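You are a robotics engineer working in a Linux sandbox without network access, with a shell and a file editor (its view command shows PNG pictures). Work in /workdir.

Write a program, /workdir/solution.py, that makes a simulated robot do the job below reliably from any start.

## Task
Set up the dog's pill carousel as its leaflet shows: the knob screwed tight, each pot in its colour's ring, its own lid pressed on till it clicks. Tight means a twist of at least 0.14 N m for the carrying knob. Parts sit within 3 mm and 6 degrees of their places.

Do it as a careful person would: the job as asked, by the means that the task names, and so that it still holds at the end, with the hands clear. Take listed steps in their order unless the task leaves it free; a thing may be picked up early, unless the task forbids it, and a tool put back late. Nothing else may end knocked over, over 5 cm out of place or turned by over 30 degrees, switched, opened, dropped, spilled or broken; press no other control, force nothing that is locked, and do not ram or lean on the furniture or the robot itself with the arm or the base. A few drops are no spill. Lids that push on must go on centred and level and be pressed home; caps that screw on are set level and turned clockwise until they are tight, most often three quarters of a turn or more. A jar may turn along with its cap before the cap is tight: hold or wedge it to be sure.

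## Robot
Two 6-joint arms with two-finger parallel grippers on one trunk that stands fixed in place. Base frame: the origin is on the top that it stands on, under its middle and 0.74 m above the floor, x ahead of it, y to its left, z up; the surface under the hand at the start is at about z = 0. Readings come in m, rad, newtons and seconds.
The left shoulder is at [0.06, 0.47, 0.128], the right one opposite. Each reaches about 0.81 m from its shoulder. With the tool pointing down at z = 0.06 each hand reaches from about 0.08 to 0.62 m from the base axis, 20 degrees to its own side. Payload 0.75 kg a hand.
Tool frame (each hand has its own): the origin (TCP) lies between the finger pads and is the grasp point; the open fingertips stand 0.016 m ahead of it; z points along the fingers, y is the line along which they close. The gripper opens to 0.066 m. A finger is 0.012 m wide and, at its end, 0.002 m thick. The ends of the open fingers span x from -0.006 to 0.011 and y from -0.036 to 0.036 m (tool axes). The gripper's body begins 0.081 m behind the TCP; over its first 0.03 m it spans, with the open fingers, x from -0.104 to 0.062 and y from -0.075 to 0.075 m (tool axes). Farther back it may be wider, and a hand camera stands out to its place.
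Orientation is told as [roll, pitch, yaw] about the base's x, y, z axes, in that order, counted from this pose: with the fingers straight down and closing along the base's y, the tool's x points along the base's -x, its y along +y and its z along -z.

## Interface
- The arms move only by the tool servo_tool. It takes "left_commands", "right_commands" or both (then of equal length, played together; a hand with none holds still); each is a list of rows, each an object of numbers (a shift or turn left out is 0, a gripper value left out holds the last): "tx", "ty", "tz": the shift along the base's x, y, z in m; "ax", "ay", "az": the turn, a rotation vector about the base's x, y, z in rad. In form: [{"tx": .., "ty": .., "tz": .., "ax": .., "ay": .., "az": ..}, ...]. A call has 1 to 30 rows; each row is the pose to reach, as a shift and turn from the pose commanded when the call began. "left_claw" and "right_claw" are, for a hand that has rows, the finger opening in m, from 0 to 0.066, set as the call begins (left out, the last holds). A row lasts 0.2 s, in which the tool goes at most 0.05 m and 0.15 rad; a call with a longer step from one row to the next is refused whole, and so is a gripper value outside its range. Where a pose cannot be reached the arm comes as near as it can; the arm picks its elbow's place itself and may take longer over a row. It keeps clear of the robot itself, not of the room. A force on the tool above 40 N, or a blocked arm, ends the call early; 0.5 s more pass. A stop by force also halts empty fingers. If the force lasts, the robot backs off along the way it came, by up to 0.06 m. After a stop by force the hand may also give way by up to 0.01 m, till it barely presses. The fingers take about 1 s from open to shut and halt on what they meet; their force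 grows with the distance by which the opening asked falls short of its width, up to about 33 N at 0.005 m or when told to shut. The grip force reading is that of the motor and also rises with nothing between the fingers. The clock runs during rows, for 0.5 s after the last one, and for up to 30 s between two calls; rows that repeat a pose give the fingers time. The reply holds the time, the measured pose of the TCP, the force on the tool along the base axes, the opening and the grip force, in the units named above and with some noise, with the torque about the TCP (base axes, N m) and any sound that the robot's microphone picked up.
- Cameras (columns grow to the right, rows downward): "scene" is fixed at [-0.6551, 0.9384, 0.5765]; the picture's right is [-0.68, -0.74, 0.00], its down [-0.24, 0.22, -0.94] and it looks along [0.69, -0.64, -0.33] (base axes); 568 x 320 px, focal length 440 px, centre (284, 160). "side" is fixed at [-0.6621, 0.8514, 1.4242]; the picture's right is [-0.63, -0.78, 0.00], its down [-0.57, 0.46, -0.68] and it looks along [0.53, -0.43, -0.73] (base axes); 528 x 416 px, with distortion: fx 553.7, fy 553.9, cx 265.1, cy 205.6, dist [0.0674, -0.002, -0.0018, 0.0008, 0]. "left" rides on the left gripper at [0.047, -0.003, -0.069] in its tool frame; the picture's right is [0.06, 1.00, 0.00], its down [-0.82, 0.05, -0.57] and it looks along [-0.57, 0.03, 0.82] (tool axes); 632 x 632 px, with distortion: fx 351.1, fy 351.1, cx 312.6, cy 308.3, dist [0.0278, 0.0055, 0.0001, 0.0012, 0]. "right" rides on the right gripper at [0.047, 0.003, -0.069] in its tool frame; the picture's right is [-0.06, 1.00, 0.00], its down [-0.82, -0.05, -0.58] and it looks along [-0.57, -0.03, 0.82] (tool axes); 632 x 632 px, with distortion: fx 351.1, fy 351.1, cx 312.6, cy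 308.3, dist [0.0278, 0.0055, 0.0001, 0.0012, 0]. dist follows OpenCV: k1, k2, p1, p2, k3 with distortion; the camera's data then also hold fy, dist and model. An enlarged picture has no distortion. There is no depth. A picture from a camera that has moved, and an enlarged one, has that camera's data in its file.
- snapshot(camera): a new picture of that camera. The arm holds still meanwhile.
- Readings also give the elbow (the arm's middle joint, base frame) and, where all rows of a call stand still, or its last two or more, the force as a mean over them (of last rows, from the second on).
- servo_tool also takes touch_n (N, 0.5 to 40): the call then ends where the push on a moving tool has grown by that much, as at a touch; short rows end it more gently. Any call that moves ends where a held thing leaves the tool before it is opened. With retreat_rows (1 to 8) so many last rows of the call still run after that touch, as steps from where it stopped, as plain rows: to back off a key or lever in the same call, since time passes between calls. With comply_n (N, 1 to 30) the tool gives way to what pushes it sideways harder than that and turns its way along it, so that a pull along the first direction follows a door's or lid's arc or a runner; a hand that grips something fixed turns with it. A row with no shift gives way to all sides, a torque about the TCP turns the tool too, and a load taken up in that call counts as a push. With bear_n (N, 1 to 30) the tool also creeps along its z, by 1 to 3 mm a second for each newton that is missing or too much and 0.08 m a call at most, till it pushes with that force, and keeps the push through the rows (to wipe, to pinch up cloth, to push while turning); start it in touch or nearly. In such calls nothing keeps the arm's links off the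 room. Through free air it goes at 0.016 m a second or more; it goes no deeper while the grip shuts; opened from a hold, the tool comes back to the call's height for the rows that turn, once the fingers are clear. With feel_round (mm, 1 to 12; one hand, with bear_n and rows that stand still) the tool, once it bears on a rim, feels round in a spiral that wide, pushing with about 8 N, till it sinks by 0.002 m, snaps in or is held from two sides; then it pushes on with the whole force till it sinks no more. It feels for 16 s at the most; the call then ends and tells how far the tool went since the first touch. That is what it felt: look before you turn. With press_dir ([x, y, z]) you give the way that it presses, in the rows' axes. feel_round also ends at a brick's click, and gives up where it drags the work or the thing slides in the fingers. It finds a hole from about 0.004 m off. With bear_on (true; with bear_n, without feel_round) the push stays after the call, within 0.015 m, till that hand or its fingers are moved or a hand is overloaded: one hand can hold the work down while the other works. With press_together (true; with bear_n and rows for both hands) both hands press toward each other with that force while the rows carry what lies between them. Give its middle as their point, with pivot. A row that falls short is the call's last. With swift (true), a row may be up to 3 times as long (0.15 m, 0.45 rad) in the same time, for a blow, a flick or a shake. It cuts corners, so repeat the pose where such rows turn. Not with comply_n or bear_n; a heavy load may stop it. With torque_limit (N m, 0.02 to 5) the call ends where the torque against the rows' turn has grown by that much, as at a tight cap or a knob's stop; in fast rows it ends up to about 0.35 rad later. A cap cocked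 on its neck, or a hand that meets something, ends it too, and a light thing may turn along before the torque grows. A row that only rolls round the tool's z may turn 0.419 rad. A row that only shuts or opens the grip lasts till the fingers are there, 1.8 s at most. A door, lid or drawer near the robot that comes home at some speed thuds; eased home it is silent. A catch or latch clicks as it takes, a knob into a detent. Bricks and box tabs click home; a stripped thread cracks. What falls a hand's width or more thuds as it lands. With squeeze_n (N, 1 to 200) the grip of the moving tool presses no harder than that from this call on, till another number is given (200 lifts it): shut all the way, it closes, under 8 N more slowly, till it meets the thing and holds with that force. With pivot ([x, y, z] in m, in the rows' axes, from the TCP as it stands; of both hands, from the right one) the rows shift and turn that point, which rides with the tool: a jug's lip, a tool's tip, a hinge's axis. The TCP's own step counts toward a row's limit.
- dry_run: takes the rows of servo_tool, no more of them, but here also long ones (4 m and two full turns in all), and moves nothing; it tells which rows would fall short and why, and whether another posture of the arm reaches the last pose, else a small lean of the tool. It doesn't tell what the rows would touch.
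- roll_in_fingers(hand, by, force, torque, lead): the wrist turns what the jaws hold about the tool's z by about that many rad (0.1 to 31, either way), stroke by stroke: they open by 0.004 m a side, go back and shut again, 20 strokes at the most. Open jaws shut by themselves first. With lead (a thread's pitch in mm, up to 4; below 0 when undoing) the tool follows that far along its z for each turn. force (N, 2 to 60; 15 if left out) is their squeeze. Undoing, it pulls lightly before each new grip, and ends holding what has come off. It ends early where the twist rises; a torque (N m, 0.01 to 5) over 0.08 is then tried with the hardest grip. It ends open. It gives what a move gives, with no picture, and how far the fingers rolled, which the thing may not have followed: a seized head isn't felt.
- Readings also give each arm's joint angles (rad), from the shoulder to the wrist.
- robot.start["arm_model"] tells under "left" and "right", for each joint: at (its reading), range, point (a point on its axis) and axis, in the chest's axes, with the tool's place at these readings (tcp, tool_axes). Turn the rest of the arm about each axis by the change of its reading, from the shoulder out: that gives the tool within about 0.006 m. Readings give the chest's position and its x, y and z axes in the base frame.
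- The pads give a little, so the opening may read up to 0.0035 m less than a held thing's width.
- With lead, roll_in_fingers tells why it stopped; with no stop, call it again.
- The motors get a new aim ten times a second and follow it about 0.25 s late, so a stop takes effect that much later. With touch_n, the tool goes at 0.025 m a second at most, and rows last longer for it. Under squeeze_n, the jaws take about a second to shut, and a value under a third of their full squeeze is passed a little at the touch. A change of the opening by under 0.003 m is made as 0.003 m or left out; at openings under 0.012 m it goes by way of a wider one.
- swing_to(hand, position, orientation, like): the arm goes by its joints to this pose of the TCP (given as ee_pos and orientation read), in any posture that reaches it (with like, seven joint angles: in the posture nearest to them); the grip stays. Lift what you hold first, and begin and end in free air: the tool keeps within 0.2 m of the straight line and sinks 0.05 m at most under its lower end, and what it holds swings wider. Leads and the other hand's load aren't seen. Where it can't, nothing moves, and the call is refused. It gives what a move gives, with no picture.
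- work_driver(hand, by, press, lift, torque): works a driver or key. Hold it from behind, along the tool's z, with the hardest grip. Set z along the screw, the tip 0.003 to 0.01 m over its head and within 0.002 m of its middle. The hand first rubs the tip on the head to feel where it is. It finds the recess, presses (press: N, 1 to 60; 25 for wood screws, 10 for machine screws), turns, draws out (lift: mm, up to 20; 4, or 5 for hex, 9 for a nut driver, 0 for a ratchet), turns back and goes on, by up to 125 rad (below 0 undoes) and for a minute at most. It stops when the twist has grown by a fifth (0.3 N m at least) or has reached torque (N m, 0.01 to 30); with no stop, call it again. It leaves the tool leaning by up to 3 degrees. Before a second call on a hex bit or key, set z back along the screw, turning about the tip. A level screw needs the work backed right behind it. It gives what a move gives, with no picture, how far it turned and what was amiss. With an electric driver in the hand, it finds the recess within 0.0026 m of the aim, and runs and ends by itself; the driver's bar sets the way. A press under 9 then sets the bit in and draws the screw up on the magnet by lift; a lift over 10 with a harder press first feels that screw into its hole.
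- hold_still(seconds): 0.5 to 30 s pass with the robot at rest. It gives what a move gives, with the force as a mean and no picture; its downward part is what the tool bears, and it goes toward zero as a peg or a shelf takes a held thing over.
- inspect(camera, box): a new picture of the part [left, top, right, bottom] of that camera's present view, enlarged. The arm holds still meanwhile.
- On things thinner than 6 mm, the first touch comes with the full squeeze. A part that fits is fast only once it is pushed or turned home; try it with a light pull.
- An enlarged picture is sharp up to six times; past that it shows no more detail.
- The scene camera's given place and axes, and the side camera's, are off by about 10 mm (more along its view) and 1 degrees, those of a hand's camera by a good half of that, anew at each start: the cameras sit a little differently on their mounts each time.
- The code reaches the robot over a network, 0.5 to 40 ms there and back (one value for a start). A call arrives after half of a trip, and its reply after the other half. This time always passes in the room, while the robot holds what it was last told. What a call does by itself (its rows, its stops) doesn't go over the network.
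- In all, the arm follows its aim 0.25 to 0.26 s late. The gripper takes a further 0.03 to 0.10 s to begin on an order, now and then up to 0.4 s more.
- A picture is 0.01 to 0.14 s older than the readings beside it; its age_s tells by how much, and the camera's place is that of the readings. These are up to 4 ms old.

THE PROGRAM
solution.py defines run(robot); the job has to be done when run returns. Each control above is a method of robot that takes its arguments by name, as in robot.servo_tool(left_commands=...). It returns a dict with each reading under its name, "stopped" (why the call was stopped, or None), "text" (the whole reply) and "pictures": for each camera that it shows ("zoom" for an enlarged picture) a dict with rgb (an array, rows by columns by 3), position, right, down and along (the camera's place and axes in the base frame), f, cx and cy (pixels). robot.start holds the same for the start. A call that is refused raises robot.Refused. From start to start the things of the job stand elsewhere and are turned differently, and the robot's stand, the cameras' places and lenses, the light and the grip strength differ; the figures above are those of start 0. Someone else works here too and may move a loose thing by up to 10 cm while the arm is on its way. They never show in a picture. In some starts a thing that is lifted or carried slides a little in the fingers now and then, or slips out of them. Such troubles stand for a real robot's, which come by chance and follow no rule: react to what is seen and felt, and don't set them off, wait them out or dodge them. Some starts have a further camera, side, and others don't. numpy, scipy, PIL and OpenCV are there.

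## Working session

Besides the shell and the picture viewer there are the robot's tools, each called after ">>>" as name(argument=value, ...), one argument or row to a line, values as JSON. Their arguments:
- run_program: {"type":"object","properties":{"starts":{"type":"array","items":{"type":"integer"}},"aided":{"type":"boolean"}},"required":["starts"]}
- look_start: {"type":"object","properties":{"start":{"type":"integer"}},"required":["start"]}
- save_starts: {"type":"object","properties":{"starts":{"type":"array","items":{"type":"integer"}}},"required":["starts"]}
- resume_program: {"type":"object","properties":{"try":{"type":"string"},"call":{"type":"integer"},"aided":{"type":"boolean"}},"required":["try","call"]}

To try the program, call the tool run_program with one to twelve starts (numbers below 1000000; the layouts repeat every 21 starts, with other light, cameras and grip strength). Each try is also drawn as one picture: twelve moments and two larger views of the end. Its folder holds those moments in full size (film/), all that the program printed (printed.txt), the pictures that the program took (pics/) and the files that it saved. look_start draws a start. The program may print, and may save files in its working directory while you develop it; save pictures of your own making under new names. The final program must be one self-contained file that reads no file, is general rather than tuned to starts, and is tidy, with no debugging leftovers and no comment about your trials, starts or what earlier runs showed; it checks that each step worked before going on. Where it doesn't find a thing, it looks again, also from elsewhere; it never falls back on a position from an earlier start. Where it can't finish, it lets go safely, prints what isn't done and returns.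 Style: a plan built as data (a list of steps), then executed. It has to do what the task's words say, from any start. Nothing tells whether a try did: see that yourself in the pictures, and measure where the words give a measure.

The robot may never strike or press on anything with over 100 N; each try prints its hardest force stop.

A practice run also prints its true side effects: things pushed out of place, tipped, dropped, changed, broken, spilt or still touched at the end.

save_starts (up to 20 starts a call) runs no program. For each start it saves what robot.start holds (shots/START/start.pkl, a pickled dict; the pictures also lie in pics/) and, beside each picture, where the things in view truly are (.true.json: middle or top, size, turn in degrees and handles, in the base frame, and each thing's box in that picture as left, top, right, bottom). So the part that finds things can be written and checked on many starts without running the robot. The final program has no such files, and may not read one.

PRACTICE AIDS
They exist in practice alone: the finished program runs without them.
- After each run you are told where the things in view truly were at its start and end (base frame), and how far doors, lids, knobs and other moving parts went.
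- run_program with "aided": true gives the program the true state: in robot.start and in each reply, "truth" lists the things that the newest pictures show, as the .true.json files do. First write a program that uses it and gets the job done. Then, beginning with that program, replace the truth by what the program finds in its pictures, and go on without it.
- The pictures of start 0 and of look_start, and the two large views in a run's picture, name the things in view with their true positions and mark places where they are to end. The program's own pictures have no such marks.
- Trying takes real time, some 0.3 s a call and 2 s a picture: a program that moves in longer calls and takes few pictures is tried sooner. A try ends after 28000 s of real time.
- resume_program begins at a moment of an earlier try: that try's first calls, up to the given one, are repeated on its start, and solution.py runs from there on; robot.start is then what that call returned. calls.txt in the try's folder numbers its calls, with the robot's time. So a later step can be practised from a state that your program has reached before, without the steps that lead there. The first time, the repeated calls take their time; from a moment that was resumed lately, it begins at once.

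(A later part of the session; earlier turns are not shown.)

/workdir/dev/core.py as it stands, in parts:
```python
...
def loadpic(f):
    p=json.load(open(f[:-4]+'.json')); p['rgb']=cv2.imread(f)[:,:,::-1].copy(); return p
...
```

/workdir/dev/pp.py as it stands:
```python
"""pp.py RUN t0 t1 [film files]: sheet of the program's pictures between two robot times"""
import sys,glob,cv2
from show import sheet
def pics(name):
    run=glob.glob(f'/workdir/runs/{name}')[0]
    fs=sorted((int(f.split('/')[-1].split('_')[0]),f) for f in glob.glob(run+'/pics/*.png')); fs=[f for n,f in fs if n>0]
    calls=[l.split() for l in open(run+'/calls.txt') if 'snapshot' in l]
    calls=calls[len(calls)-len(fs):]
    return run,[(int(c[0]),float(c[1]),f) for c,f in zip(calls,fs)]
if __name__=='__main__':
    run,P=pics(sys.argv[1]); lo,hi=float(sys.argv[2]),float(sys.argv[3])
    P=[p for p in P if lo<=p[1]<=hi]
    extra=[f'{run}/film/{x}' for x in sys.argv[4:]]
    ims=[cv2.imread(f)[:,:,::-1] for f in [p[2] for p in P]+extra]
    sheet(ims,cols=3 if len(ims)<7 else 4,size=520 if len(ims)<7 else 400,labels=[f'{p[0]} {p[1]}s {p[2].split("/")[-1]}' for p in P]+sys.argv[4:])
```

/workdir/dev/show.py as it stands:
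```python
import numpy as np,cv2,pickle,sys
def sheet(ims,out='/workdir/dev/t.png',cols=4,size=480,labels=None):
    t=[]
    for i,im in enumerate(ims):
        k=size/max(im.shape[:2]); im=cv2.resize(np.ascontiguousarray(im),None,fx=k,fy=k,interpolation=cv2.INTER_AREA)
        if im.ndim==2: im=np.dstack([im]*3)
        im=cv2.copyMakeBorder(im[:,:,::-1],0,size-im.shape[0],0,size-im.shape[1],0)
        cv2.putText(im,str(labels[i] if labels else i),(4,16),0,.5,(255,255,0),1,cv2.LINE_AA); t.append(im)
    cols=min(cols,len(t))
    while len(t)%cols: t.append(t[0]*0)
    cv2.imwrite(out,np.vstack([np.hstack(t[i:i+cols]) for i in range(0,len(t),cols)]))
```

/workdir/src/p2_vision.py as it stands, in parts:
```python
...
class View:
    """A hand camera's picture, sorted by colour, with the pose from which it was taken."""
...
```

>>> run_program(
  starts=[22,23,24,25,26,27],
)

```text
start 22: the program ran to its end; ended at 1099 s after 712 calls; force stops 0; side effects: none; picture: runs/021_start22/film.png
truly, at the start (base frame, m): pill carousel base middle [0.235, -0.142, 0.016], turned 104.0 degrees; day pot middle [0.392, 0.124, 0.017], turned 34.0 degrees; day pot middle [0.476, -0.13, 0.017], turned -72.0 degrees; day pot middle [0.18, 0.1, 0.017], turned 56.0 degrees; day pot middle [0.257, 0.054, 0.017], turned -180.0 degrees; day pot middle [0.415, -0.263, 0.017], turned 26.0 degrees; day pot middle [0.323, 0.243, 0.017], turned 128.0 degrees; day pot middle [0.308, 0.115, 0.017], turned 123.0 degrees; day lid middle [0.041, -0.32, 0.006], turned 164.0 degrees; day lid middle [0.525, -0.493, 0.006], turned 19.0 degrees; day lid middle [0.432, -0.504, 0.006], turned -145.0 degrees; day lid middle [0.27, -0.428, 0.006], turned -90.0 degrees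; day lid middle [0.488, -0.401, 0.006], turned -132.0 degrees; day lid middle [0.336, -0.345, 0.006], turned -52.0 degrees; day lid middle [0.323, -0.596, 0.006], turned 176.0 degrees; carrying knob middle [0.214, -0.328, 0.017], turned -52.0 degrees
truly, at the end (base frame, m): 
seat the orange pot: the orange pot is not where it was
seat the orange pot: the orange pot is not where it was
seat the orange pot: the orange pot is not where it was
seat the orange pot: the orange pot is not where it was
seat the orange pot: the orange pot is not where it was
Not done: seat the orange pot; press the orange lid on

start 23: the program ran to its end; ended at 906 s after 651 calls; force stops 1, the hardest at 48 N; side effects: none; picture: runs/021_start23/film.png
truly, at the start (base frame, m): pill carousel base middle [0.318, -0.156, 0.016], turned 89.0 degrees; day pot middle [0.401, 0.061, 0.017], turned -178.0 degrees; day pot middle [0.243, 0.018, 0.017], turned 36.0 degrees; day pot middle [0.397, 0.125, 0.017], turned 102.0 degrees; day pot middle [0.332, 0.013, 0.017], turned -122.0 degrees; day pot middle [0.374, -0.326, 0.017], turned -153.0 degrees; day pot middle [0.166, 0.108, 0.017], turned 87.0 degrees; day pot middle [0.074, -0.109, 0.017], turned -78.0 degrees; day lid middle [0.273, -0.422, 0.006], turned 23.0 degrees; day lid middle [0.444, -0.497, 0.006], turned 46.0 degrees; day lid middle [0.493, -0.125, 0.006], turned -162.0 degrees; day lid middle [0.439, -0.394, 0.006], turned -99.0 degrees; day lid middle [0.319, -0.548, 0.006], turned -25.0 degrees; day lid middle [0.051, -0.221, 0.006], turned 114.0 degrees; day lid middle [0.354, -0.393, 0.006], turned -5.0 degrees; carrying knob middle [0.203, -0.437, 0.017], turned -95.0 degrees
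truly, at the end (base frame, m): pill carousel base middle [0.318, -0.156, 0.016], turned 89.0 degrees; day pot middle [0.257, -0.154, 0.037], turned 83.0 degrees; day pot middle [0.281, -0.108, 0.037], turned -64.0 degrees; day pot middle [0.333, -0.096, 0.037], turned -68.0 degrees; day pot middle [0.373, -0.131, 0.037], turned 6.0 degrees; day pot middle [0.373, -0.184, 0.037], turned -34.0 degrees; day pot middle [0.33, -0.216, 0.037], turned 95.0 degrees; day pot middle [0.279, -0.203, 0.037], turned -98.0 degrees; day lid middle [0.257, -0.154, 0.051], turned 32.0 degrees; day lid middle [0.281, -0.108, 0.051], turned -25.0 degrees; day lid middle [0.493, -0.125, 0.006], turned -162.0 degrees; day lid middle [0.373, -0.131, 0.051], turned 69.0 degrees; day lid middle [0.373, -0.184, 0.051], turned 123.0 degrees; day lid middle [0.33, -0.216, 0.051], turned 103.0 degrees; day lid middle [0.279, -0.203, 0.051], turned 103.0 degrees; carrying knob middle [0.203, -0.437, 0.017], turned -95.0 degrees
set the knob on its stud: there is no good grip on the knob
set the knob on its stud: there is no good grip on the knob
set the knob on its stud: there is no good grip on the knob
set the knob on its stud: there is no good grip on the knob
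set the knob on its stud: there is no good grip on the knob
seat the red pot: the left arm was stopped: stopped in row 2 (left hand): the force on the tool passed its limit at 48 N (the readings are from after the stop); the commanded pose is now the measured one
press the yellow lid on: the yellow lid is not where it was
press the yellow lid on: the yellow lid is not where it was
press the yellow lid on: the yellow lid is not where it was
press the yellow lid on: the yellow lid is not where it was
press the yellow lid on: the yellow lid is not where it was
Not done: set the knob on its stud; screw the knob tight; press the yellow lid on

start 24: the program ran to its end; ended at 1767 s after 1121 calls; force stops 3, the hardest at 62 N; side effects: pill lid pink is still touched; picture: runs/021_start24/film.png
truly, at the start (base frame, m): pill carousel base middle [0.328, -0.071, 0.016], turned -88.0 degrees; day pot middle [0.125, 0.041, 0.017], turned 62.0 degrees; day pot middle [0.495, 0.204, 0.017], turned 25.0 degrees; day pot middle [0.354, 0.329, 0.017], turned -11.0 degrees; day pot middle [0.398, 0.212, 0.017], turned -47.0 degrees; day pot middle [0.224, 0.247, 0.017], turned 96.0 degrees; day pot middle [0.34, 0.124, 0.017], turned -87.0 degrees; day pot middle [0.423, 0.099, 0.017], turned -19.0 degrees; day lid middle [0.278, -0.304, 0.006], turned -177.0 degrees; day lid middle [0.488, -0.096, 0.006], turned 76.0 degrees; day lid middle [0.484, -0.32, 0.006], turned 155.0 degrees; day lid middle [0.464, -0.428, 0.006], turned 33.0 degrees; day lid middle [0.082, -0.286, 0.006], turned 142.0 degrees; day lid middle [0.136, -0.141, 0.006], turned -112.0 degrees; day lid middle [0.405, -0.283, 0.006], turned -51.0 degrees; carrying knob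 middle [0.216, -0.526, 0.017], turned 129.0 degrees
truly, at the end (base frame, m): pill carousel base middle [0.328, -0.072, 0.016], turned -89.0 degrees; day pot middle [0.39, -0.071, 0.037], turned 157.0 degrees; day pot middle [0.14, -0.039, 0.017], turned -31.0 degrees; day pot middle [0.316, -0.132, 0.037], turned -55.0 degrees; day pot middle [0.274, -0.099, 0.037], turned -164.0 degrees; day pot middle [0.272, -0.046, 0.037], turned 106.0 degrees; day pot middle [0.31, -0.013, 0.042], turned -130.0 degrees; day pot middle [0.365, -0.022, 0.037], turned -58.0 degrees; day lid middle [0.39, -0.071, 0.051], turned -46.0 degrees; day lid middle [0.488, -0.096, 0.006], turned 76.0 degrees; day lid middle [0.316, -0.132, 0.051], turned -94.0 degrees; day lid middle [0.274, -0.099, 0.051], turned 24.0 degrees; day lid middle [0.272, -0.046, 0.051], turned 6.0 degrees; day lid middle [0.305, -0.013, 0.055], turned 66.0 degrees; day lid middle [0.316, 0.475, 0.231], turned -134.0 degrees; carrying knob middle [0.216, -0.526, 0.017], turned 129.0 degrees
set the knob on its stud: the fingers missed the knob
set the knob on its stud: the fingers missed the knob
set the knob on its stud: the fingers missed the knob
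set the knob on its stud: the fingers missed the knob
set the knob on its stud: the fingers missed the knob
seat the red pot: the right arm was stopped: stopped in row 12 (right hand): the force on the tool passed its limit at 62 N (the readings are from after the stop); the commanded pose is now the measured one
seat the orange pot: the orange pot is not where it was
seat the orange pot: the orange pot is not where it was
seat the orange pot: the orange pot is not where it was
seat the orange pot: the orange pot is not where it was
seat the orange pot: the orange pot is not to be seen
seat the yellow pot: the left arm was stopped: stopped in row 2 (left hand): the force on the tool passed its limit at 44 N (the readings are from after the stop); the commanded pose is now the measured one
seat the green pot: the left arm was stopped: stopped in row 2 (left hand): the force on the tool passed its limit at 46 N (the readings are from after the stop); the commanded pose is now the measured one
press the purple lid on: the purple lid is not in its place
press the purple lid on: the purple lid is not to be seen
press the purple lid on: the purple lid is not to be seen
press the purple lid on: the purple lid is not to be seen
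press the purple lid on: the purple lid is not to be seen
press the pink lid on: the pink lid is not in its place
press the pink lid on: the pink lid does not go in
press the pink lid on: the pink lid does not go in
press the pink lid on: the pink lid does not go in
press the pink lid on: the pink lid does not go in
Not done: set the knob on its stud; screw the knob tight; seat the orange pot; press the orange lid on; press the purple lid on; press the pink lid on

start 25: the program ran to its end; ended at 337 s after 121 calls; force stops 0; side effects: none; picture: runs/021_start25/film.png
truly, at the start (base frame, m): pill carousel base middle [0.338, -0.072, 0.016], turned 93.0 degrees; day pot middle [0.521, -0.022, 0.017], turned 12.0 degrees; day pot middle [0.515, 0.271, 0.017], turned -101.0 degrees; day pot middle [0.596, 0.155, 0.017], turned 89.0 degrees; day pot middle [0.181, 0.169, 0.017], turned -141.0 degrees; day pot middle [0.157, 0.279, 0.017], turned -1.0 degrees; day pot middle [0.098, 0.002, 0.017], turned -143.0 degrees; day pot middle [0.302, 0.15, 0.017], turned -176.0 degrees; day lid middle [0.524, -0.133, 0.006], turned 51.0 degrees; day lid middle [0.046, -0.132, 0.006], turned 37.0 degrees; day lid middle [0.434, -0.296, 0.006], turned 141.0 degrees; day lid middle [0.424, -0.402, 0.006], turned 111.0 degrees; day lid middle [0.19, -0.275, 0.006], turned 0.0 degrees; day lid middle [0.278, -0.424, 0.006], turned 18.0 degrees; day lid middle [0.126, -0.083, 0.006], turned -109.0 degrees; carrying knob middle [0.311, -0.283, 0.017], turned 56.0 degrees
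truly, at the end (base frame, m): pill carousel base middle [0.338, -0.072, 0.016], turned 93.0 degrees; day pot middle [0.521, -0.022, 0.017], turned 12.0 degrees; day pot middle [0.515, 0.271, 0.017], turned -101.0 degrees; day pot middle [0.596, 0.155, 0.017], turned 89.0 degrees; day pot middle [0.181, 0.169, 0.017], turned -141.0 degrees; day pot middle [0.157, 0.279, 0.017], turned -1.0 degrees; day pot middle [0.098, 0.002, 0.017], turned -143.0 degrees; day pot middle [0.302, 0.15, 0.017], turned -176.0 degrees; day lid middle [0.524, -0.133, 0.006], turned 51.0 degrees; day lid middle [0.046, -0.132, 0.006], turned 37.0 degrees; day lid middle [0.434, -0.296, 0.006], turned 141.0 degrees; day lid middle [0.424, -0.402, 0.006], turned 111.0 degrees; day lid middle [0.19, -0.275, 0.006], turned 0.0 degrees; day lid middle [0.278, -0.424, 0.006], turned 18.0 degrees; day lid middle [0.126, -0.083, 0.006], turned -109.0 degrees; carrying knob middle [0.311, -0.283, 0.017], turned 56.0 degrees
calibrate the arms: the left arm has no clear way
calibrate the arms: the left arm has no clear way
calibrate the arms: the left arm has no clear way
calibrate the arms: the left arm has no clear way
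calibrate the arms: the left arm has no clear way
take the hands clear: the left arm has no clear way
take the hands clear: the left arm has no clear way
Not done: calibrate the arms; survey the table; set the knob on its stud; screw the knob tight; seat the red pot; seat the orange pot; seat the yellow pot; seat the green pot; seat the blue pot; seat the purple pot; seat the pink pot; press the red lid on; press the orange lid on; press the yellow lid on; press the green lid on; press the blue lid on; press the purple lid on; press the pink lid on

start 26: the program ran to its end; ended at 1381 s after 887 calls; force stops 0; side effects: none; picture: runs/021_start26/film.png
truly, at the start (base frame, m): pill carousel base middle [0.334, 0.019, 0.016], turned -90.0 degrees; day pot middle [0.228, 0.303, 0.017], turned -141.0 degrees; day pot middle [0.425, 0.373, 0.017], turned -45.0 degrees; day pot middle [0.428, 0.181, 0.017], turned -51.0 degrees; day pot middle [0.248, 0.206, 0.017], turned -59.0 degrees; day pot middle [0.122, 0.058, 0.017], turned 173.0 degrees; day pot middle [0.488, 0.053, 0.017], turned -137.0 degrees; day pot middle [0.474, 0.264, 0.017], turned 177.0 degrees; day lid middle [0.046, -0.163, 0.006], turned 8.0 degrees; day lid middle [0.54, -0.11, 0.006], turned -22.0 degrees; day lid middle [0.242, -0.156, 0.006], turned 61.0 degrees; day lid middle [0.354, -0.351, 0.006], turned -9.0 degrees; day lid middle [0.354, -0.208, 0.006], turned -27.0 degrees; day lid middle [0.453, -0.152, 0.006], turned -69.0 degrees; day lid middle [0.17, -0.275, 0.006], turned 115.0 degrees; carrying knob middle [0.512, -0.362, 0.017], turned -168.0 degrees
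truly, at the end (base frame, m): pill carousel base middle [0.333, 0.02, 0.016], turned -94.0 degrees; day pot middle [0.393, 0.016, 0.037], turned 73.0 degrees; day pot middle [0.367, -0.03, 0.037], turned -69.0 degrees; day pot middle [0.315, -0.039, 0.037], turned 83.0 degrees; day pot middle [0.276, -0.003, 0.037], turned -5.0 degrees; day pot middle [0.279, 0.05, 0.037], turned -152.0 degrees; day pot middle [0.323, 0.081, 0.037], turned -162.0 degrees; day pot middle [0.374, 0.065, 0.037], turned 111.0 degrees; day lid middle [0.393, 0.016, 0.051], turned 130.0 degrees; day lid middle [0.367, -0.03, 0.051], turned 83.0 degrees; day lid middle [0.315, -0.039, 0.051], turned 46.0 degrees; day lid middle [0.276, -0.003, 0.051], turned -34.0 degrees; day lid middle [0.279, 0.05, 0.051], turned -128.0 degrees; day lid middle [0.323, 0.081, 0.051], turned -54.0 degrees; day lid middle [0.17, -0.275, 0.006], turned 115.0 degrees; carrying knob middle [0.333, 0.02, 0.06], turned -19.0 degrees
press the blue lid on: the right arm was stopped: stopped in row 5 (right hand): the held thing left the tool; the commanded pose is now the measured one
press the pink lid on: the pink lid is not to be seen
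press the pink lid on: the pink lid is not to be seen
press the pink lid on: the pink lid is not to be seen
press the pink lid on: the pink lid is not to be seen
press the pink lid on: the pink lid is not to be seen
Not done: press the pink lid on

start 27: the program crashed; ended at 527 s after 248 calls; force stops 0; side effects: none; picture: runs/021_start27/film.png
truly, at the start (base frame, m): pill carousel base middle [0.323, -0.066, 0.016], turned -91.0 degrees; day pot middle [0.422, 0.224, 0.017], turned -135.0 degrees; day pot middle [0.404, 0.3, 0.017], turned 79.0 degrees; day pot middle [0.194, 0.296, 0.017], turned -53.0 degrees; day pot middle [0.205, 0.231, 0.017], turned 4.0 degrees; day pot middle [0.071, 0.134, 0.017], turned 62.0 degrees; day pot middle [0.377, 0.157, 0.017], turned 151.0 degrees; day pot middle [0.223, 0.176, 0.017], turned 178.0 degrees; day lid middle [0.436, -0.313, 0.006], turned 17.0 degrees; day lid middle [0.423, -0.384, 0.006], turned -116.0 degrees; day lid middle [0.442, -0.526, 0.006], turned 169.0 degrees; day lid middle [0.494, -0.208, 0.006], turned 143.0 degrees; day lid middle [0.485, -0.072, 0.006], turned 117.0 degrees; day lid middle [0.056, -0.194, 0.006], turned 14.0 degrees; day lid middle [0.266, -0.244, 0.006], turned -22.0 degrees; carrying knob middle [0.142, -0.171, 0.017], turned -75.0 degrees
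truly, at the end (base frame, m): pill carousel base middle [0.321, -0.064, 0.016], turned -93.0 degrees; day pot middle [0.422, 0.224, 0.017], turned -135.0 degrees; day pot middle [0.404, 0.3, 0.017], turned 79.0 degrees; day pot middle [0.194, 0.296, 0.017], turned -53.0 degrees; day pot middle [0.205, 0.231, 0.017], turned 4.0 degrees; day pot middle [0.071, 0.134, 0.017], turned 62.0 degrees; day pot middle [0.377, 0.157, 0.017], turned 151.0 degrees; day pot middle [0.223, 0.176, 0.017], turned 178.0 degrees; day lid middle [0.436, -0.313, 0.006], turned 17.0 degrees; day lid middle [0.423, -0.384, 0.006], turned -116.0 degrees; day lid middle [0.442, -0.526, 0.006], turned 169.0 degrees; day lid middle [0.494, -0.208, 0.006], turned 143.0 degrees; day lid middle [0.485, -0.072, 0.006], turned 117.0 degrees; day lid middle [0.056, -0.194, 0.006], turned 14.0 degrees; day lid middle [0.266, -0.244, 0.006], turned -22.0 degrees; carrying knob middle [0.321, -0.064, 0.06], turned -48.0 degrees
set the knob on its stud: the right arm was stopped: stopped in row 5 (right hand): the held thing left the tool; the commanded pose is now the measured one
screw the knob tight: the knob is not in its place
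Traceback (most recent call last):
  File "solution.py", line 1548, in run
    if step.needs in undone or not job.perform(step, robot.Refused):
                                   ~~~~~~~~~~~^^^^^^^^^^^^^^^^^^^^^
  File "solution.py", line 1515, in perform
    step.action(self, *parts)
    ~~~~~~~~~~~^^^^^^^^^^^^^^
  File "solution.py", line 1411, in tighten_knob
    arm, frictions = self.nearest_first(knob.middle)[0], [WRIST_FRICTION]
                                        ^^^^^^^^^^^
  File "solution.py", line 742, in middle
    return self.pose[:3, 3] + self.pose[:3, 2] * HEIGHT[self.kind] / 2
           ~~~~~~~~~^^^^^^^
TypeError: 'NoneType' object is not subscriptable
```

```bash
cd /workdir; head -40 dev/top.txt; ls runs | tail -7; pgrep -fa 'top -bn1' | head
```

```text
13:25:50
%Cpu(s):  2.4 us,  2.4 sy,  0.0 ni, 85.4 id,  0.0 wa,  0.0 hi,  0.0 si,  9.8 st 
MiB Mem :   3984.7 total,   3432.8 free,    377.3 used,    398.9 buff/cache     
    1 root      10 -10   65976  13792   9900 S   5.0   0.3   0:30.89 process_a+
    2 root      20   0       0      0      0 S   0.0   0.0   0:00.00 kthreadd
    3 root      20   0       0      0      0 S   0.0   0.0   0:00.00 pool_work+
    4 root       0 -20       0      0      0 I   0.0   0.0   0:00.00 kworker/R+
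    5 root       0 -20       0      0      0 I   0.0   0.0   0:00.00 kworker/R+
    6 root       0 -20       0      0      0 I   0.0   0.0   0:00.00 kworker/R+
    7 root       0 -20       0      0      0 I   0.0   0.0   0:00.00 kworker/R+
13:27:50
%Cpu(s): 32.5 us,  2.5 sy,  0.0 ni, 65.0 id,  0.0 wa,  0.0 hi,  0.0 si,  0.0 st 
MiB Mem :   3984.7 total,   2958.2 free,    786.7 used,    464.3 buff/cache     
 3968 agent     20   0  508944 119320  59708 S  64.5   2.9   0:06.90 python3.13
  430 root      20   0   22064  16460   5648 S   5.0   0.4   0:51.11 python3.13
    1 root      10 -10   73240  19416   9900 S   0.0   0.5   0:32.09 process_a+
    2 root      20   0       0      0      0 S   0.0   0.0   0:00.00 kthreadd
    3 root      20   0       0      0      0 S   0.0   0.0   0:00.00 pool_work+
    4 root       0 -20       0      0      0 I   0.0   0.0   0:00.00 kworker/R+
    5 root       0 -20       0      0      0 I   0.0   0.0   0:00.00 kworker/R+
13:29:51
%Cpu(s):  7.3 us,  2.4 sy,  0.0 ni, 82.9 id,  2.4 wa,  0.0 hi,  0.0 si,  4.9 st 
MiB Mem :   3984.7 total,   2849.5 free,    823.3 used,    537.5 buff/cache     
 3958 agent     20   0  514196 126832  61792 S  19.8   3.1   0:13.31 python3.13
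 3953 agent     20   0   19532  15872   8752 S   5.0   0.4   0:00.98 python3.13
 3991 agent     20   0  509184 121928  61924 S   5.0   3.0   0:11.94 python3.13
 3998 agent     20   0  525200 136048  60216 S   5.0   3.3   0:16.89 python3.13
    1 root      10 -10   73256  19436   9900 S   0.0   0.5   0:33.47 process_a+
    2 root      20   0       0      0      0 S   0.0   0.0   0:00.00 kthreadd
    3 root      20   0       0      0      0 S   0.0   0.0   0:00.00 pool_work+
13:31:51
%Cpu(s):  2.4 us,  2.4 sy,  0.0 ni, 92.7 id,  0.0 wa,  0.0 hi,  0.0 si,  2.4 st 
MiB Mem :   3984.7 total,   2916.6 free,    766.9 used,    527.3 buff/cache     
    1 root      10 -10   71916  18440   9900 S   0.0   0.5   0:34.49 process_a+
    2 root      20   0       0      0      0 S   0.0   0.0   0:00.00 kthreadd
    3 root      20   0       0      0      0 S   0.0   0.0   0:00.00 pool_work+
    4 root       0 -20       0      0      0 I   0.0   0.0   0:00.00 kworker/R+
    5 root       0 -20       0      0      0 I   0.0   0.0   0:00.00 kworker/R+
    6 root       0 -20       0      0      0 I   0.0   0.0   0:00.00 kworker/R+
    7 root       0 -20       0      0      0 I   0.0   0.0   0:00.00 kworker/R+
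020_start3
021_start22
021_start23
021_start24
021_start25
021_start26
021_start27
3929 sh -c for i in $(seq 1 40); do date +%T; top -bn1 | sed -n "3,4p;8,14p"; sleep 120; done
```

```bash
cd /workdir/runs; grep -n -B6 -A3 'TROUBLE' 021_start22/out.txt | cut -c1-230 | head -40; echo ------; grep -v '  turn' 021_start25/out.txt | cut -c1-200 | head -50
```

```text
113-  ideal right 0.84
114-the orange pot direct right 0.96 lean -0.0 at [ 0.48  -0.131  0.017] to [ 0.195 -0.102  0.052] q [[0.68, 0.95, 0.88, 0.0, 1.32, -2.11], [1.22, 0.45, 1.65, 0.0, 1.04, 1.63]] t 528.5
115-  refit 0.53 126 [ 0.1  1.6  0.2 -0.7  0.9 -0. ]
116-  refit 0.43 179 [ 0.   0.3 -0.2 -1.2  1.2 -0. ]
117-  at grip [-0.5  0.3 -0.8  0.7  4.  -0.9]
118-  refit 0.35 126 [ 1.6 -1.6 -0.4  0.2  0.2 -0. ]
119:TROUBLE seat the orange pot the orange pot is not where it was 543.7
120-  found base [ 0.236 -0.144  0.   ] 0.5
121-  found the orange pot [ 0.478 -0.135  0.017] 0.58
122-  ideal right 0.84
123-the orange pot direct right 0.93 lean -0.0 at [ 0.478 -0.135  0.017] to [ 0.195 -0.102  0.052] q [[0.68, 0.93, 0.91, -0.0, 1.3, -2.11], [1.22, 0.45, 1.65, 0.0, 1.04, 1.63]] t 554.7
124-  refit 0.62 127 [-0.3  0.7  0.2 -1.6  1.6 -0. ]
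125-  refit 0.51 178 [-0.1 -0.1 -0.2 -1.2  1.3 -0. ]
126-  at grip [ 0.5  0.2  0.3  1.1 -1.8  2.6]
127-  refit 0.28 123 [ 2.   0.4  0.2 -0.2  0.2  0. ]
128:TROUBLE seat the orange pot the orange pot is not where it was 564.1
129-  found base [ 0.235 -0.144  0.   ] 0.51
130-  found the orange pot [ 0.475 -0.138  0.017] 0.67
131-  ideal right 0.84
132-the orange pot direct right 0.92 lean -0.0 at [ 0.475 -0.138  0.017] to [ 0.195 -0.101  0.052] q [[0.68, 0.92, 0.93, 0.0, 1.29, -1.94], [1.22, 0.45, 1.65, 0.0, 1.04, 1.63]] t 579.5
133-  refit 0.55 130 [ 0.5  0.1  0.3 -0.7  0.8 -0. ]
134-  refit 0.44 178 [0.2 0.4 0.1 0.4 0.3 0. ]
135-  at grip [ 0.3 -0.5  0.4 -0.4 -0.8  0.6]
136-  refit 0.35 118 [ 0.5  0.4  0.1 -0.3  0.1  0. ]
137:TROUBLE seat the orange pot the orange pot is not where it was 588.8
138-  found base [ 0.235 -0.144  0.001] 0.48
139-  found the orange pot [ 0.474 -0.14   0.017] 0.65
140-  ideal right 0.84
141-the orange pot direct right 0.91 lean -0.0 at [ 0.474 -0.14   0.017] to [ 0.195 -0.101  0.052] q [[0.68, 0.9, 0.95, 0.0, 1.28, -1.94], [1.22, 0.45, 1.65, 0.0, 1.04, 1.63]] t 603.8
142-  refit 0.5 128 [ 0.6  0.   0.4 -0.8  1.  -0. ]
143-  refit 0.44 178 [-0.   0.2 -0.1 -0.5  0.3  0. ]
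144-  at grip [-0.4 -0.   0.1 -0.2 -1.7  0.1]
145-  refit 0.29 120 [ 1.2  0.   0.2  0.3 -0.1  0. ]
146:TROUBLE seat the orange pot the orange pot is not where it was 614.2
147-  found base [ 0.236 -0.144  0.   ] 0.51
148-  found the orange pot [ 0.474 -0.143  0.017] 0.65
149-  ideal right 0.84
150-the orange pot direct right 0.91 lean -0.0 at [ 0.474 -0.143  0.017] to [ 0.195 -0.102  0.052] q [[0.67, 0.9, 0.96, -0.0, 1.28, -1.94], [1.22, 0.45, 1.65, 0.0, 1.04, 1.63]] t 625.0
151-  refit 0.52 124 [ 0.1  0.4  0.2 -0.4  0.6 -0. ]
152-  refit 0.39 177 [ 0.   0.2 -0.3 -0.1  0.8 -0. ]
------
calib left 0.66 0.12 [ 0.3172 -0.0808] [-1.11  0.85  0.47 -0.06  1.9  -1.1 ]
calib left 0.78 0.16 [ 0.3184 -0.0789] [-1.18  0.35  1.72  0.33  0.32  2.71]
calib left 0.74 0.32 [ 0.3198 -0.0804] [-0.96  0.36  1.68 -0.75  0.47 -2.13]
calib left 0.7 0.92 [ 0.3206 -0.0793] [-1.17  1.04  0.45  0.1   1.48  2.64]
calib left 0.61 0.84 [ 0.3206 -0.0792] [-0.69  0.4   1.41 -0.59  1.09  1.29]
calib left 0.75 1.04 [ 0.3202 -0.0788] [-1.47  0.23  1.63  0.52  0.9  -1.03]
calib left 0.76 1.37 [ 0.3197 -0.0787] [-1.51  0.63  1.26  0.85  1.06  1.61]
calib left 0.64 1.33 [ 0.3197 -0.0786] [-1.08  0.74  1.03 -0.14  1.   -2.76]
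calib left 0.6 1.47 [ 0.3197 -0.0788] [-1.61  1.    0.39  0.81  1.73  1.68]
  route 85 -0.104 [0.036 0.086] [[-1.61, 1.0, 0.39, 0.81, 1.73, 1.68], [0.0, -0.16, 1.7, 0.0, 1.6, 0.0]]
TROUBLE calibrate the arms the left arm has no clear way 84.8
calib left 0.65 0.06 [ 0.3189 -0.0976] [-1.61  1.01  0.39  0.81  1.69  1.71]
calib left 0.71 0.28 [ 0.3201 -0.0826] [-1.05  0.68  1.28 -0.32  0.7  -2.64]
calib left 0.76 0.53 [ 0.3197 -0.0796] [-1.38  0.43  1.58  0.85  0.65  1.88]
calib left 0.72 0.9 [ 0.3193 -0.0805] [-0.85  1.24  0.22 -0.59  1.68 -1.62]
calib left 0.64 1.94 [ 0.3197 -0.0797] [-0.92  0.63  1.1  -0.32  1.15  0.91]
calib left 0.81 2.98 [ 0.3199 -0.0793] [-1.53  0.95  0.67  0.59  1.5  -1.56]
calib left 0.6 2.64 [ 0.32   -0.0794] [-0.98  1.05  0.28 -0.17  1.72  1.08]
calib left 0.8 2.95 [ 0.32   -0.0791] [-1.36  0.45  1.5   0.53  0.77 -0.99]
calib left 0.67 2.85 [ 0.32   -0.0791] [-1.07  0.69  0.63 -0.13  1.44 -2.81]
  route 85 -0.1869 [0.203 0.086] [[-1.07, 0.69, 0.63, -0.13, 1.44, -2.81], [0.0, -0.16, 1.7, 0.0, 1.6, 0.0]]
TROUBLE calibrate the arms the left arm has no clear way 153.8
calib left 0.73 0.11 [ 0.3195 -0.0823] [-1.06  0.71  0.64 -0.13  1.42 -2.8 ]
calib left 0.73 0.16 [ 0.3187 -0.0825] [-1.38  0.46  1.56  0.84  0.66  1.89]
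calib left 0.74 0.32 [ 0.3196 -0.0788] [-1.18  1.04  0.45  0.1   1.49  2.65]
calib left 0.71 0.34 [ 0.3192 -0.0786] [-1.05  0.69  1.16 -0.17  0.93  0.43]
calib left 0.73 0.37 [ 0.3193 -0.0785] [-1.61  0.52  1.23  0.6   1.24 -1.43]
calib left 0.71 0.47 [ 0.3195 -0.0787] [-1.64  0.95  0.51  0.61  1.71 -1.57]
calib left 0.73 2.29 [ 0.32   -0.0787] [-0.85  1.22  0.24 -0.59  1.68 -1.61]
calib left 0.58 2.15 [ 0.3199 -0.0788] [-0.96  0.74  0.58 -0.14  1.67  0.76]
calib left 0.67 2.14 [ 0.3199 -0.0788] [-1.61  0.97  0.41  0.8   1.72  1.67]
  route 85 -0.0132 [0.033 0.086] [[-1.61, 0.97, 0.41, 0.8, 1.72, 1.67], [0.0, -0.16, 1.7, 0.0, 1.6, 0.0]]
TROUBLE calibrate the arms the left arm has no clear way 199.3
calib left 0.63 0.07 [ 0.3178 -0.0967] [-1.61  0.99  0.41  0.8   1.68  1.71]
calib left 0.65 0.19 [ 0.3193 -0.081 ] [-1.06  0.68  1.28 -0.32  0.7  -2.63]
calib left 0.71 0.62 [ 0.3195 -0.0793] [-1.38  0.42  1.59  0.85  0.64  1.88]
calib left 0.73 1.09 [ 0.3196 -0.0807] [-0.86  1.25  0.19 -0.59  1.7  -1.63]
calib left 0.61 2.49 [ 0.3199 -0.0799] [-0.92  0.63  1.11 -0.32  1.15  0.91]
calib left 0.81 3.78 [ 0.3203 -0.0794] [-1.53  0.95  0.68  0.59  1.49 -1.56]
calib left 0.62 1.93 [ 0.3206 -0.0802] [-0.98  1.08  0.22 -0.17  1.76  1.08]
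calib left 0.79 3.6 [ 0.3202 -0.0793] [-1.36  0.43  1.52  0.52  0.77 -0.97]
calib left 0.69 3.41 [ 0.3202 -0.0793] [-1.07  0.7   0.64 -0.12  1.43 -2.82]
  route 85 -0.1982 [0.2   0.086] [[-1.07, 0.7, 0.64, -0.12, 1.43, -2.82], [0.0, -0.16, 1.7, 0.0, 1.6, 0.0]]
TROUBLE calibrate the arms the left arm has no clear way 270.8
calib left 0.73 0.11 [ 0.3196 -0.0819] [-1.07  0.71  0.64 -0.12  1.41 -2.81]
calib left 0.75 0.17 [ 0.3192 -0.0815] [-1.38  0.45  1.57  0.85  0.66  1.88]
calib left 0.7 0.25 [ 0.319  -0.0797] [-1.18  1.04  0.46  0.1   1.48  2.66]
calib left 0.72 0.37 [ 0.3193 -0.0785] [-1.06  0.7   1.14 -0.16  0.94  0.42]
calib left 0.73 0.47 [ 0.3194 -0.0783] [-1.62  0.52  1.24  0.6   1.25 -1.43]
calib left 0.73 1.82 [ 0.3199 -0.0788] [-0.85  1.21  0.25 -0.59  1.68 -1.61]
```

```bash
kill 3929; cd /workdir/dev; python pp.py 021_start22 528 556
```

```text
(no output)
```

View /workdir/dev/t.png

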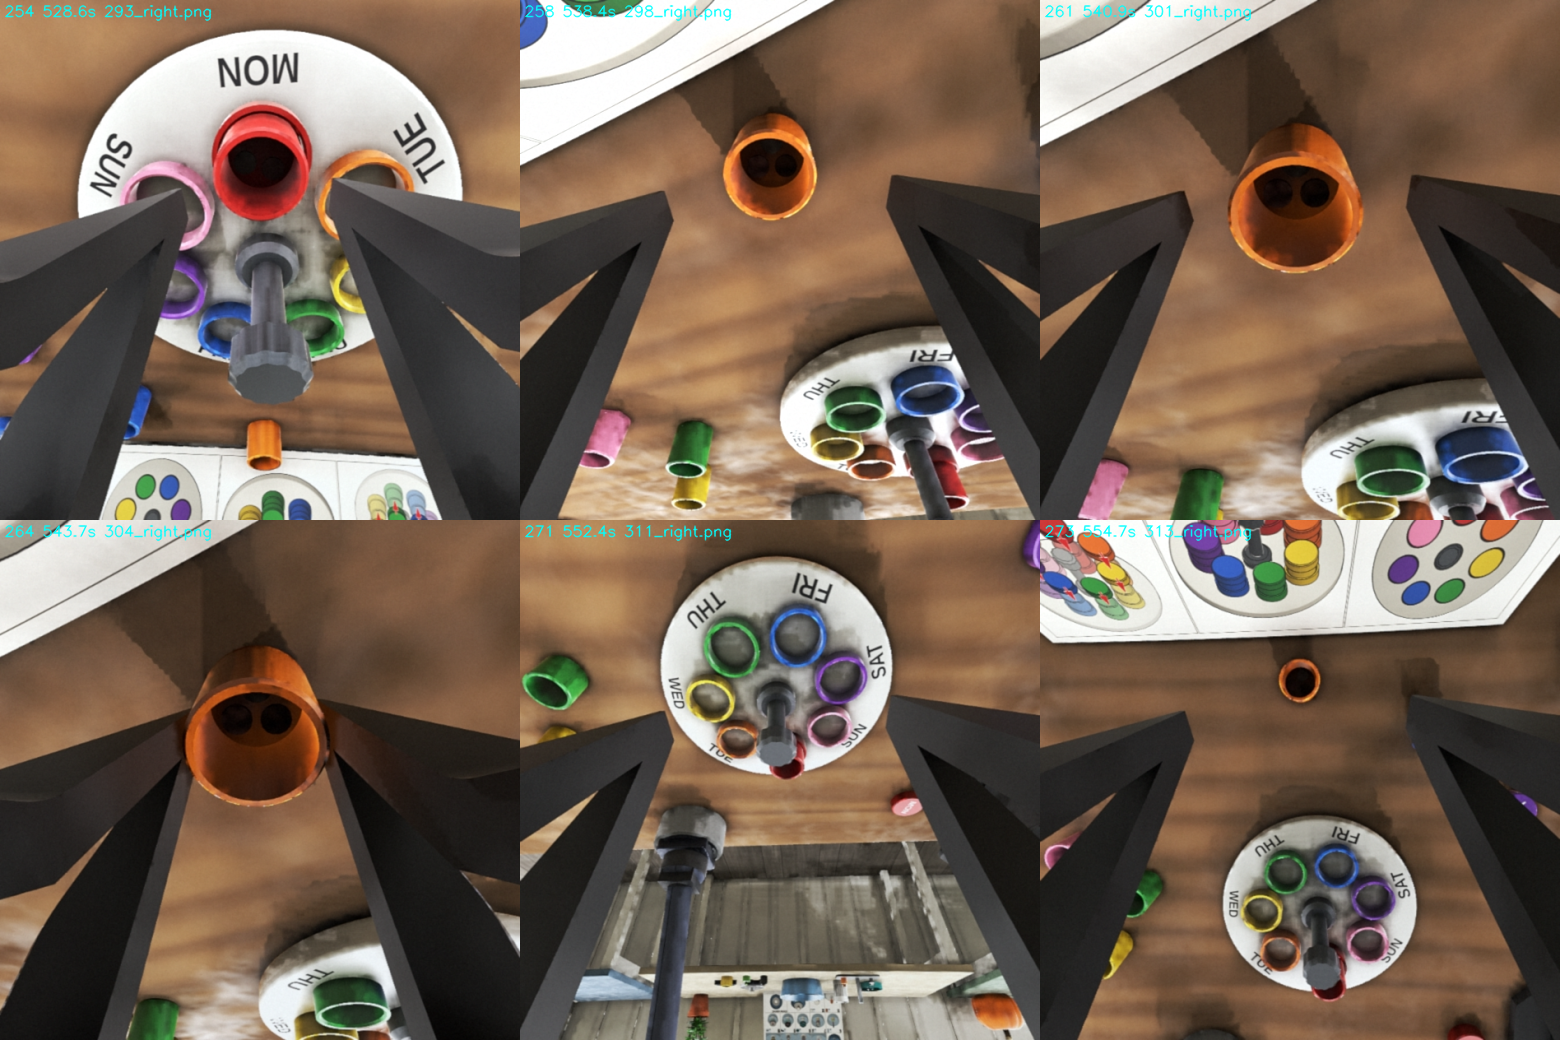

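```bash
cd /workdir/dev; cat > t2.py <<'EOF'
from core import *
from show import sheet
ims=[]
for f in ('301','304'):
    v=View(loadpic(f'/workdir/runs/021_start22/pics/{f}_right.png'))
    h,s,val=cv2.split(cv2.cvtColor(v.image,cv2.COLOR_RGB2HSV))
    c=np.s_[120:380,190:450]
    ims+=[(v.image[c]*255).astype(np.uint8),cv2.applyColorMap((np.clip((s[c]-.4)/.6,0,1)*255).astype(np.uint8),cv2.COLORMAP_TURBO)[:,:,::-1],cv2.applyColorMap((np.clip((h[c]-10)/30,0,1)*255).astype(np.uint8),cv2.COLORMAP_TURBO)[:,:,::-1],v.masks['orange'][c]*255]
sheet(ims,cols=4,size=400,labels=['rgb','sat .4-1','hue 10-40','mask']*2)
EOF
python t2.py
```

```text
(no output)
```

View /workdir/dev/t.png

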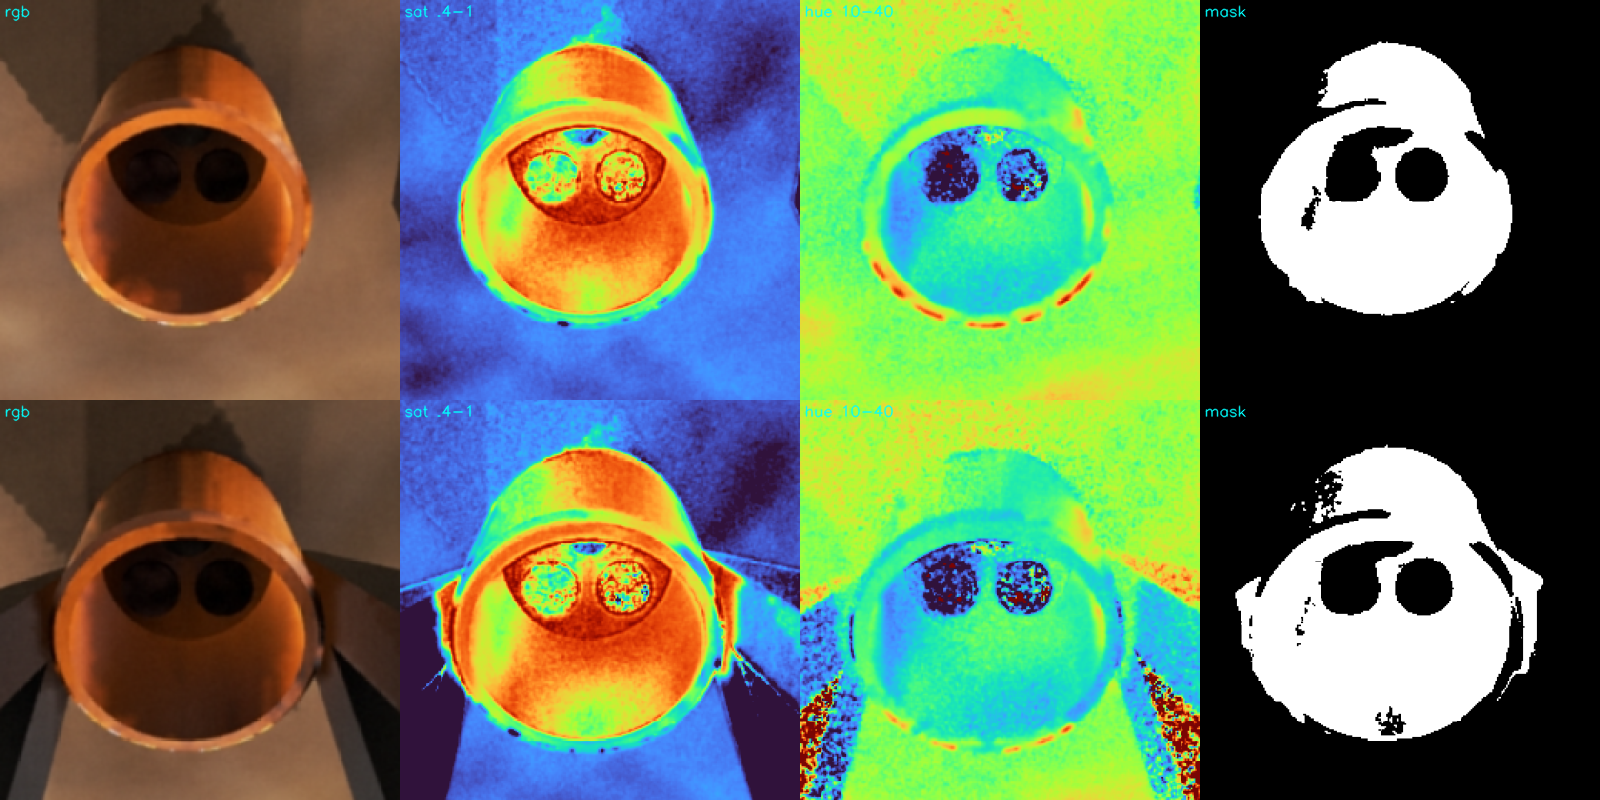

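```bash
cd /workdir/runs; sed -n '19,75p' 021_start23/out.txt | cut -c1-210; grep -n -A6 'yellow lid direct' 021_start23/out.txt | cut -c1-210 | head -16
```

```text
agree [-0.0030734   0.01232626] 1.3705131960673023
[ 0.3181 -0.1603  0.    ] [('the red pot', [0.403, 0.057, 0.017]), ('the orange pot', None), ('the yellow pot', [0.4, 0.121, 0.017]), ('the green pot', [0.334, 0.009, 0.017]), ('the blue pot', [0.373, -0.331, 0
TROUBLE set the knob on its stud there is no good grip on the knob 182.2
  found base [ 0.318 -0.16   0.   ] 0.71
  found the knob [ 0.201 -0.441  0.017] 0.88
TROUBLE set the knob on its stud there is no good grip on the knob 193.6
  found base [ 0.319 -0.16   0.   ] 0.69
  found the knob [ 0.201 -0.441  0.017] 0.83
TROUBLE set the knob on its stud there is no good grip on the knob 199.7
  found base [ 0.318 -0.16   0.   ] 0.7
  found the knob [ 0.201 -0.441  0.017] 0.84
TROUBLE set the knob on its stud there is no good grip on the knob 205.8
  found base [ 0.318 -0.16   0.   ] 0.72
  found the knob [ 0.201 -0.441  0.017] 0.89
TROUBLE set the knob on its stud there is no good grip on the knob 211.9
  ideal right 0.77
the red pot relay left 0.0 lean -0.0 at [0.403 0.057 0.017] to [ 0.231 -0.002  0.032] q [[-0.88, 0.95, 0.87, -0.0, 1.32, -0.01], [-1.22, 0.81, 1.12, 0.0, 1.21, -0.0]] t 206.8
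  refit 0.87 124 [ 0.6 -0.4  0.  -1.6 -2.1  0. ]
  refit 0.74 164 [ 0.2 -0.   0.1 -2.6 -0.9 -0. ]
  at grip [ 1.4 -0.2  2.1  0.2  8.5 -0.4]
  refit 0.82 101 [ 0.7 -0.6 -0.2 -0.8  0.5  0. ]
  held 0.99 1.0 102 [  0.    0.2   0.4  -1.3 -12.6   0. ] 0.0343
  held 0.78 0.76 101 [-0.1  0.2  0.3 -1.7  1.   0. ] 0.0343
  !! left 236.4 None stopped in row 2 (left hand): the force on the tool passed its limit at 48 N (the readings are from after the stop); the commanded pose is now the measured one
TROUBLE seat the red pot the left arm was stopped: stopped in row 2 (left hand): the force on the tool passed its limit at 48 N (the readings are from after the stop); the commanded pose is now the measured one
  held 0.07 0.68 101 [ -2.    1.4   9.5  -3.6 108.    0. ] 0.034
  SLID
  down [ 0.1  1.3 -1.8 -1.9 -2.1  0.5] [-1.5, 3.6, 10.2]
  found base [ 0.318 -0.16   0.   ] 0.68
  ideal right 0.77
the red pot direct right 0.77 lean -0.0 at [0.231 0.001 0.017] to [ 0.26  -0.159  0.052] q [[1.22, 0.81, 1.12, 0.0, 1.21, 0.0], [1.0, 0.39, 1.74, 0.0, 1.01, 1.02]] t 259.7
  refit 0.86 120 [ 0.4  0.8  0.4 -0.5  0.  -0. ]
  glance the orange pot None [0.28  0.057 0.   ] 0.78
  refit 0.81 156 [-0.1 -0.2  0.6  1.4  3.8  0. ]
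  at grip [ 1.6  0.   0.3 -0.4  6.7  1.7]
  refit 0.9 98 [-0.6  0.3  0.2  0.  -0.3 -0. ]
  held 0.86 0.88 99 [ 0.1 -0.  -0.   1.1 -4.7  0. ] 0.0347
  held 0.93 0.9 61 [ 0.1 -0.3 -0.1  1.4 -4.1 -0. ] 0.0347
  base 0.77 558 [ 0.   0.1  0.1  3.  -3.7  0.4]
  over [ 0.3  0.6 24.4]
  held 0.98 1.0 42 [-0.1  0.3 -0.7  0.5 10.1  0. ] 0.0347
  base 0.82 584 [-0.2  0.2 -0.1  0.4  0.  -1. ]
  over [ 0.2 -0.7 14.7]
  enter [ 0.2  1.1 10.2] [-1.1, -2.2, 5.9]
  rest [-0.1 -0.3 -0. ] [1.3, 2.0, 10.7]
  base 0.79 691 [ 0.1 -0.3  0.1  0.  -0.6  0.1]
  seat the red pot 1.0 54 [-0.2  0.5  0.6 -7.7 -7.5  0. ]
  ideal right 0.83
the orange pot direct right 1.26 lean -0.08 at [0.28  0.057 0.017] to [ 0.283 -0.113  0.053] q [[1.17, 1.02, 0.73, 0.0, 1.31, -0.05], [1.05, 0.53, 1.52, -0.08, 1.09, 1.63]] t 294.5
  refit 0.67 119 [-0.2 -0.5  0.1  0.9 -0.1 -0. ]
  refit 0.81 155 [-0.  -0.3  0.3  2.3  1.4 -0. ]
  at grip [-0.4 -0.   0.2 -1.8 -1.2  3.7]
  refit 0.88 102 [-0.5  0.   0.1 -0.1 -0.  -0. ]
  held 0.89 0.9 102 [ 0.1 -0.1  0.2  0.2 -8.2 -0. ] 0.0348
  held 0.69 0.67 64 [ 0.2 -0.2  0.1  0.2 -1.6 -0. ] 0.0348
  base 0.86 555 [-0.1  0.1 -0.2 -0.4  1.   0.6]
  over [-2.1 -1.8 23.4]
224:the yellow lid direct right 0.65 lean -0.0 at [ 0.494 -0.13   0.006] to [ 0.335 -0.103  0.064] q [[0.67, 1.03, 0.77, -0.0, 1.34, -0.38], [0.93, 0.63, 1.32, 0.0, 1.19, 1.47]] t 598.5
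225-  refit 0.23 121 [-0.5 -0.1  0.   0.   0.  -0. ]
226-TROUBLE press the yellow lid on the yellow lid is not where it was 606.0
227-  found base [ 0.318 -0.16  -0.   ] 0.4
228-  found the yellow lid [ 0.492 -0.13   0.006] 0.61
229-  ideal right 0.64
230:the yellow lid direct right 0.65 lean -0.0 at [ 0.492 -0.13   0.006] to [ 0.336 -0.103  0.064] q [[0.67, 1.02, 0.79, 0.0, 1.33, -0.38], [0.93, 0.63, 1.32, 0.0, 1.19, 1.47]] t 635.2
231-  refit 0.3 123 [ 1.  -0.   0.1  0.1  0.2  0. ]
232-TROUBLE press the yellow lid on the yellow lid is not where it was 638.7
233-  found base [ 0.318 -0.16  -0.   ] 0.44
234-  found the yellow lid [ 0.492 -0.13   0.006] 0.62
235-  ideal right 0.64
236:the yellow lid direct right 0.65 lean -0.0 at [ 0.492 -0.13   0.006] to [ 0.335 -0.103  0.064] q [[0.67, 1.02, 0.79, -0.0, 1.33, -0.38], [0.93, 0.63, 1.32, 0.0, 1.19, 1.47]] t 668.5
237-  refit 0.25 123 [ 1.   0.  -0.2 -0.   0.2  0. ]
238-TROUBLE press the yellow lid on the yellow lid is not where it was 672.4
239-  found base [ 0.318 -0.161 -0.   ] 0.43
```

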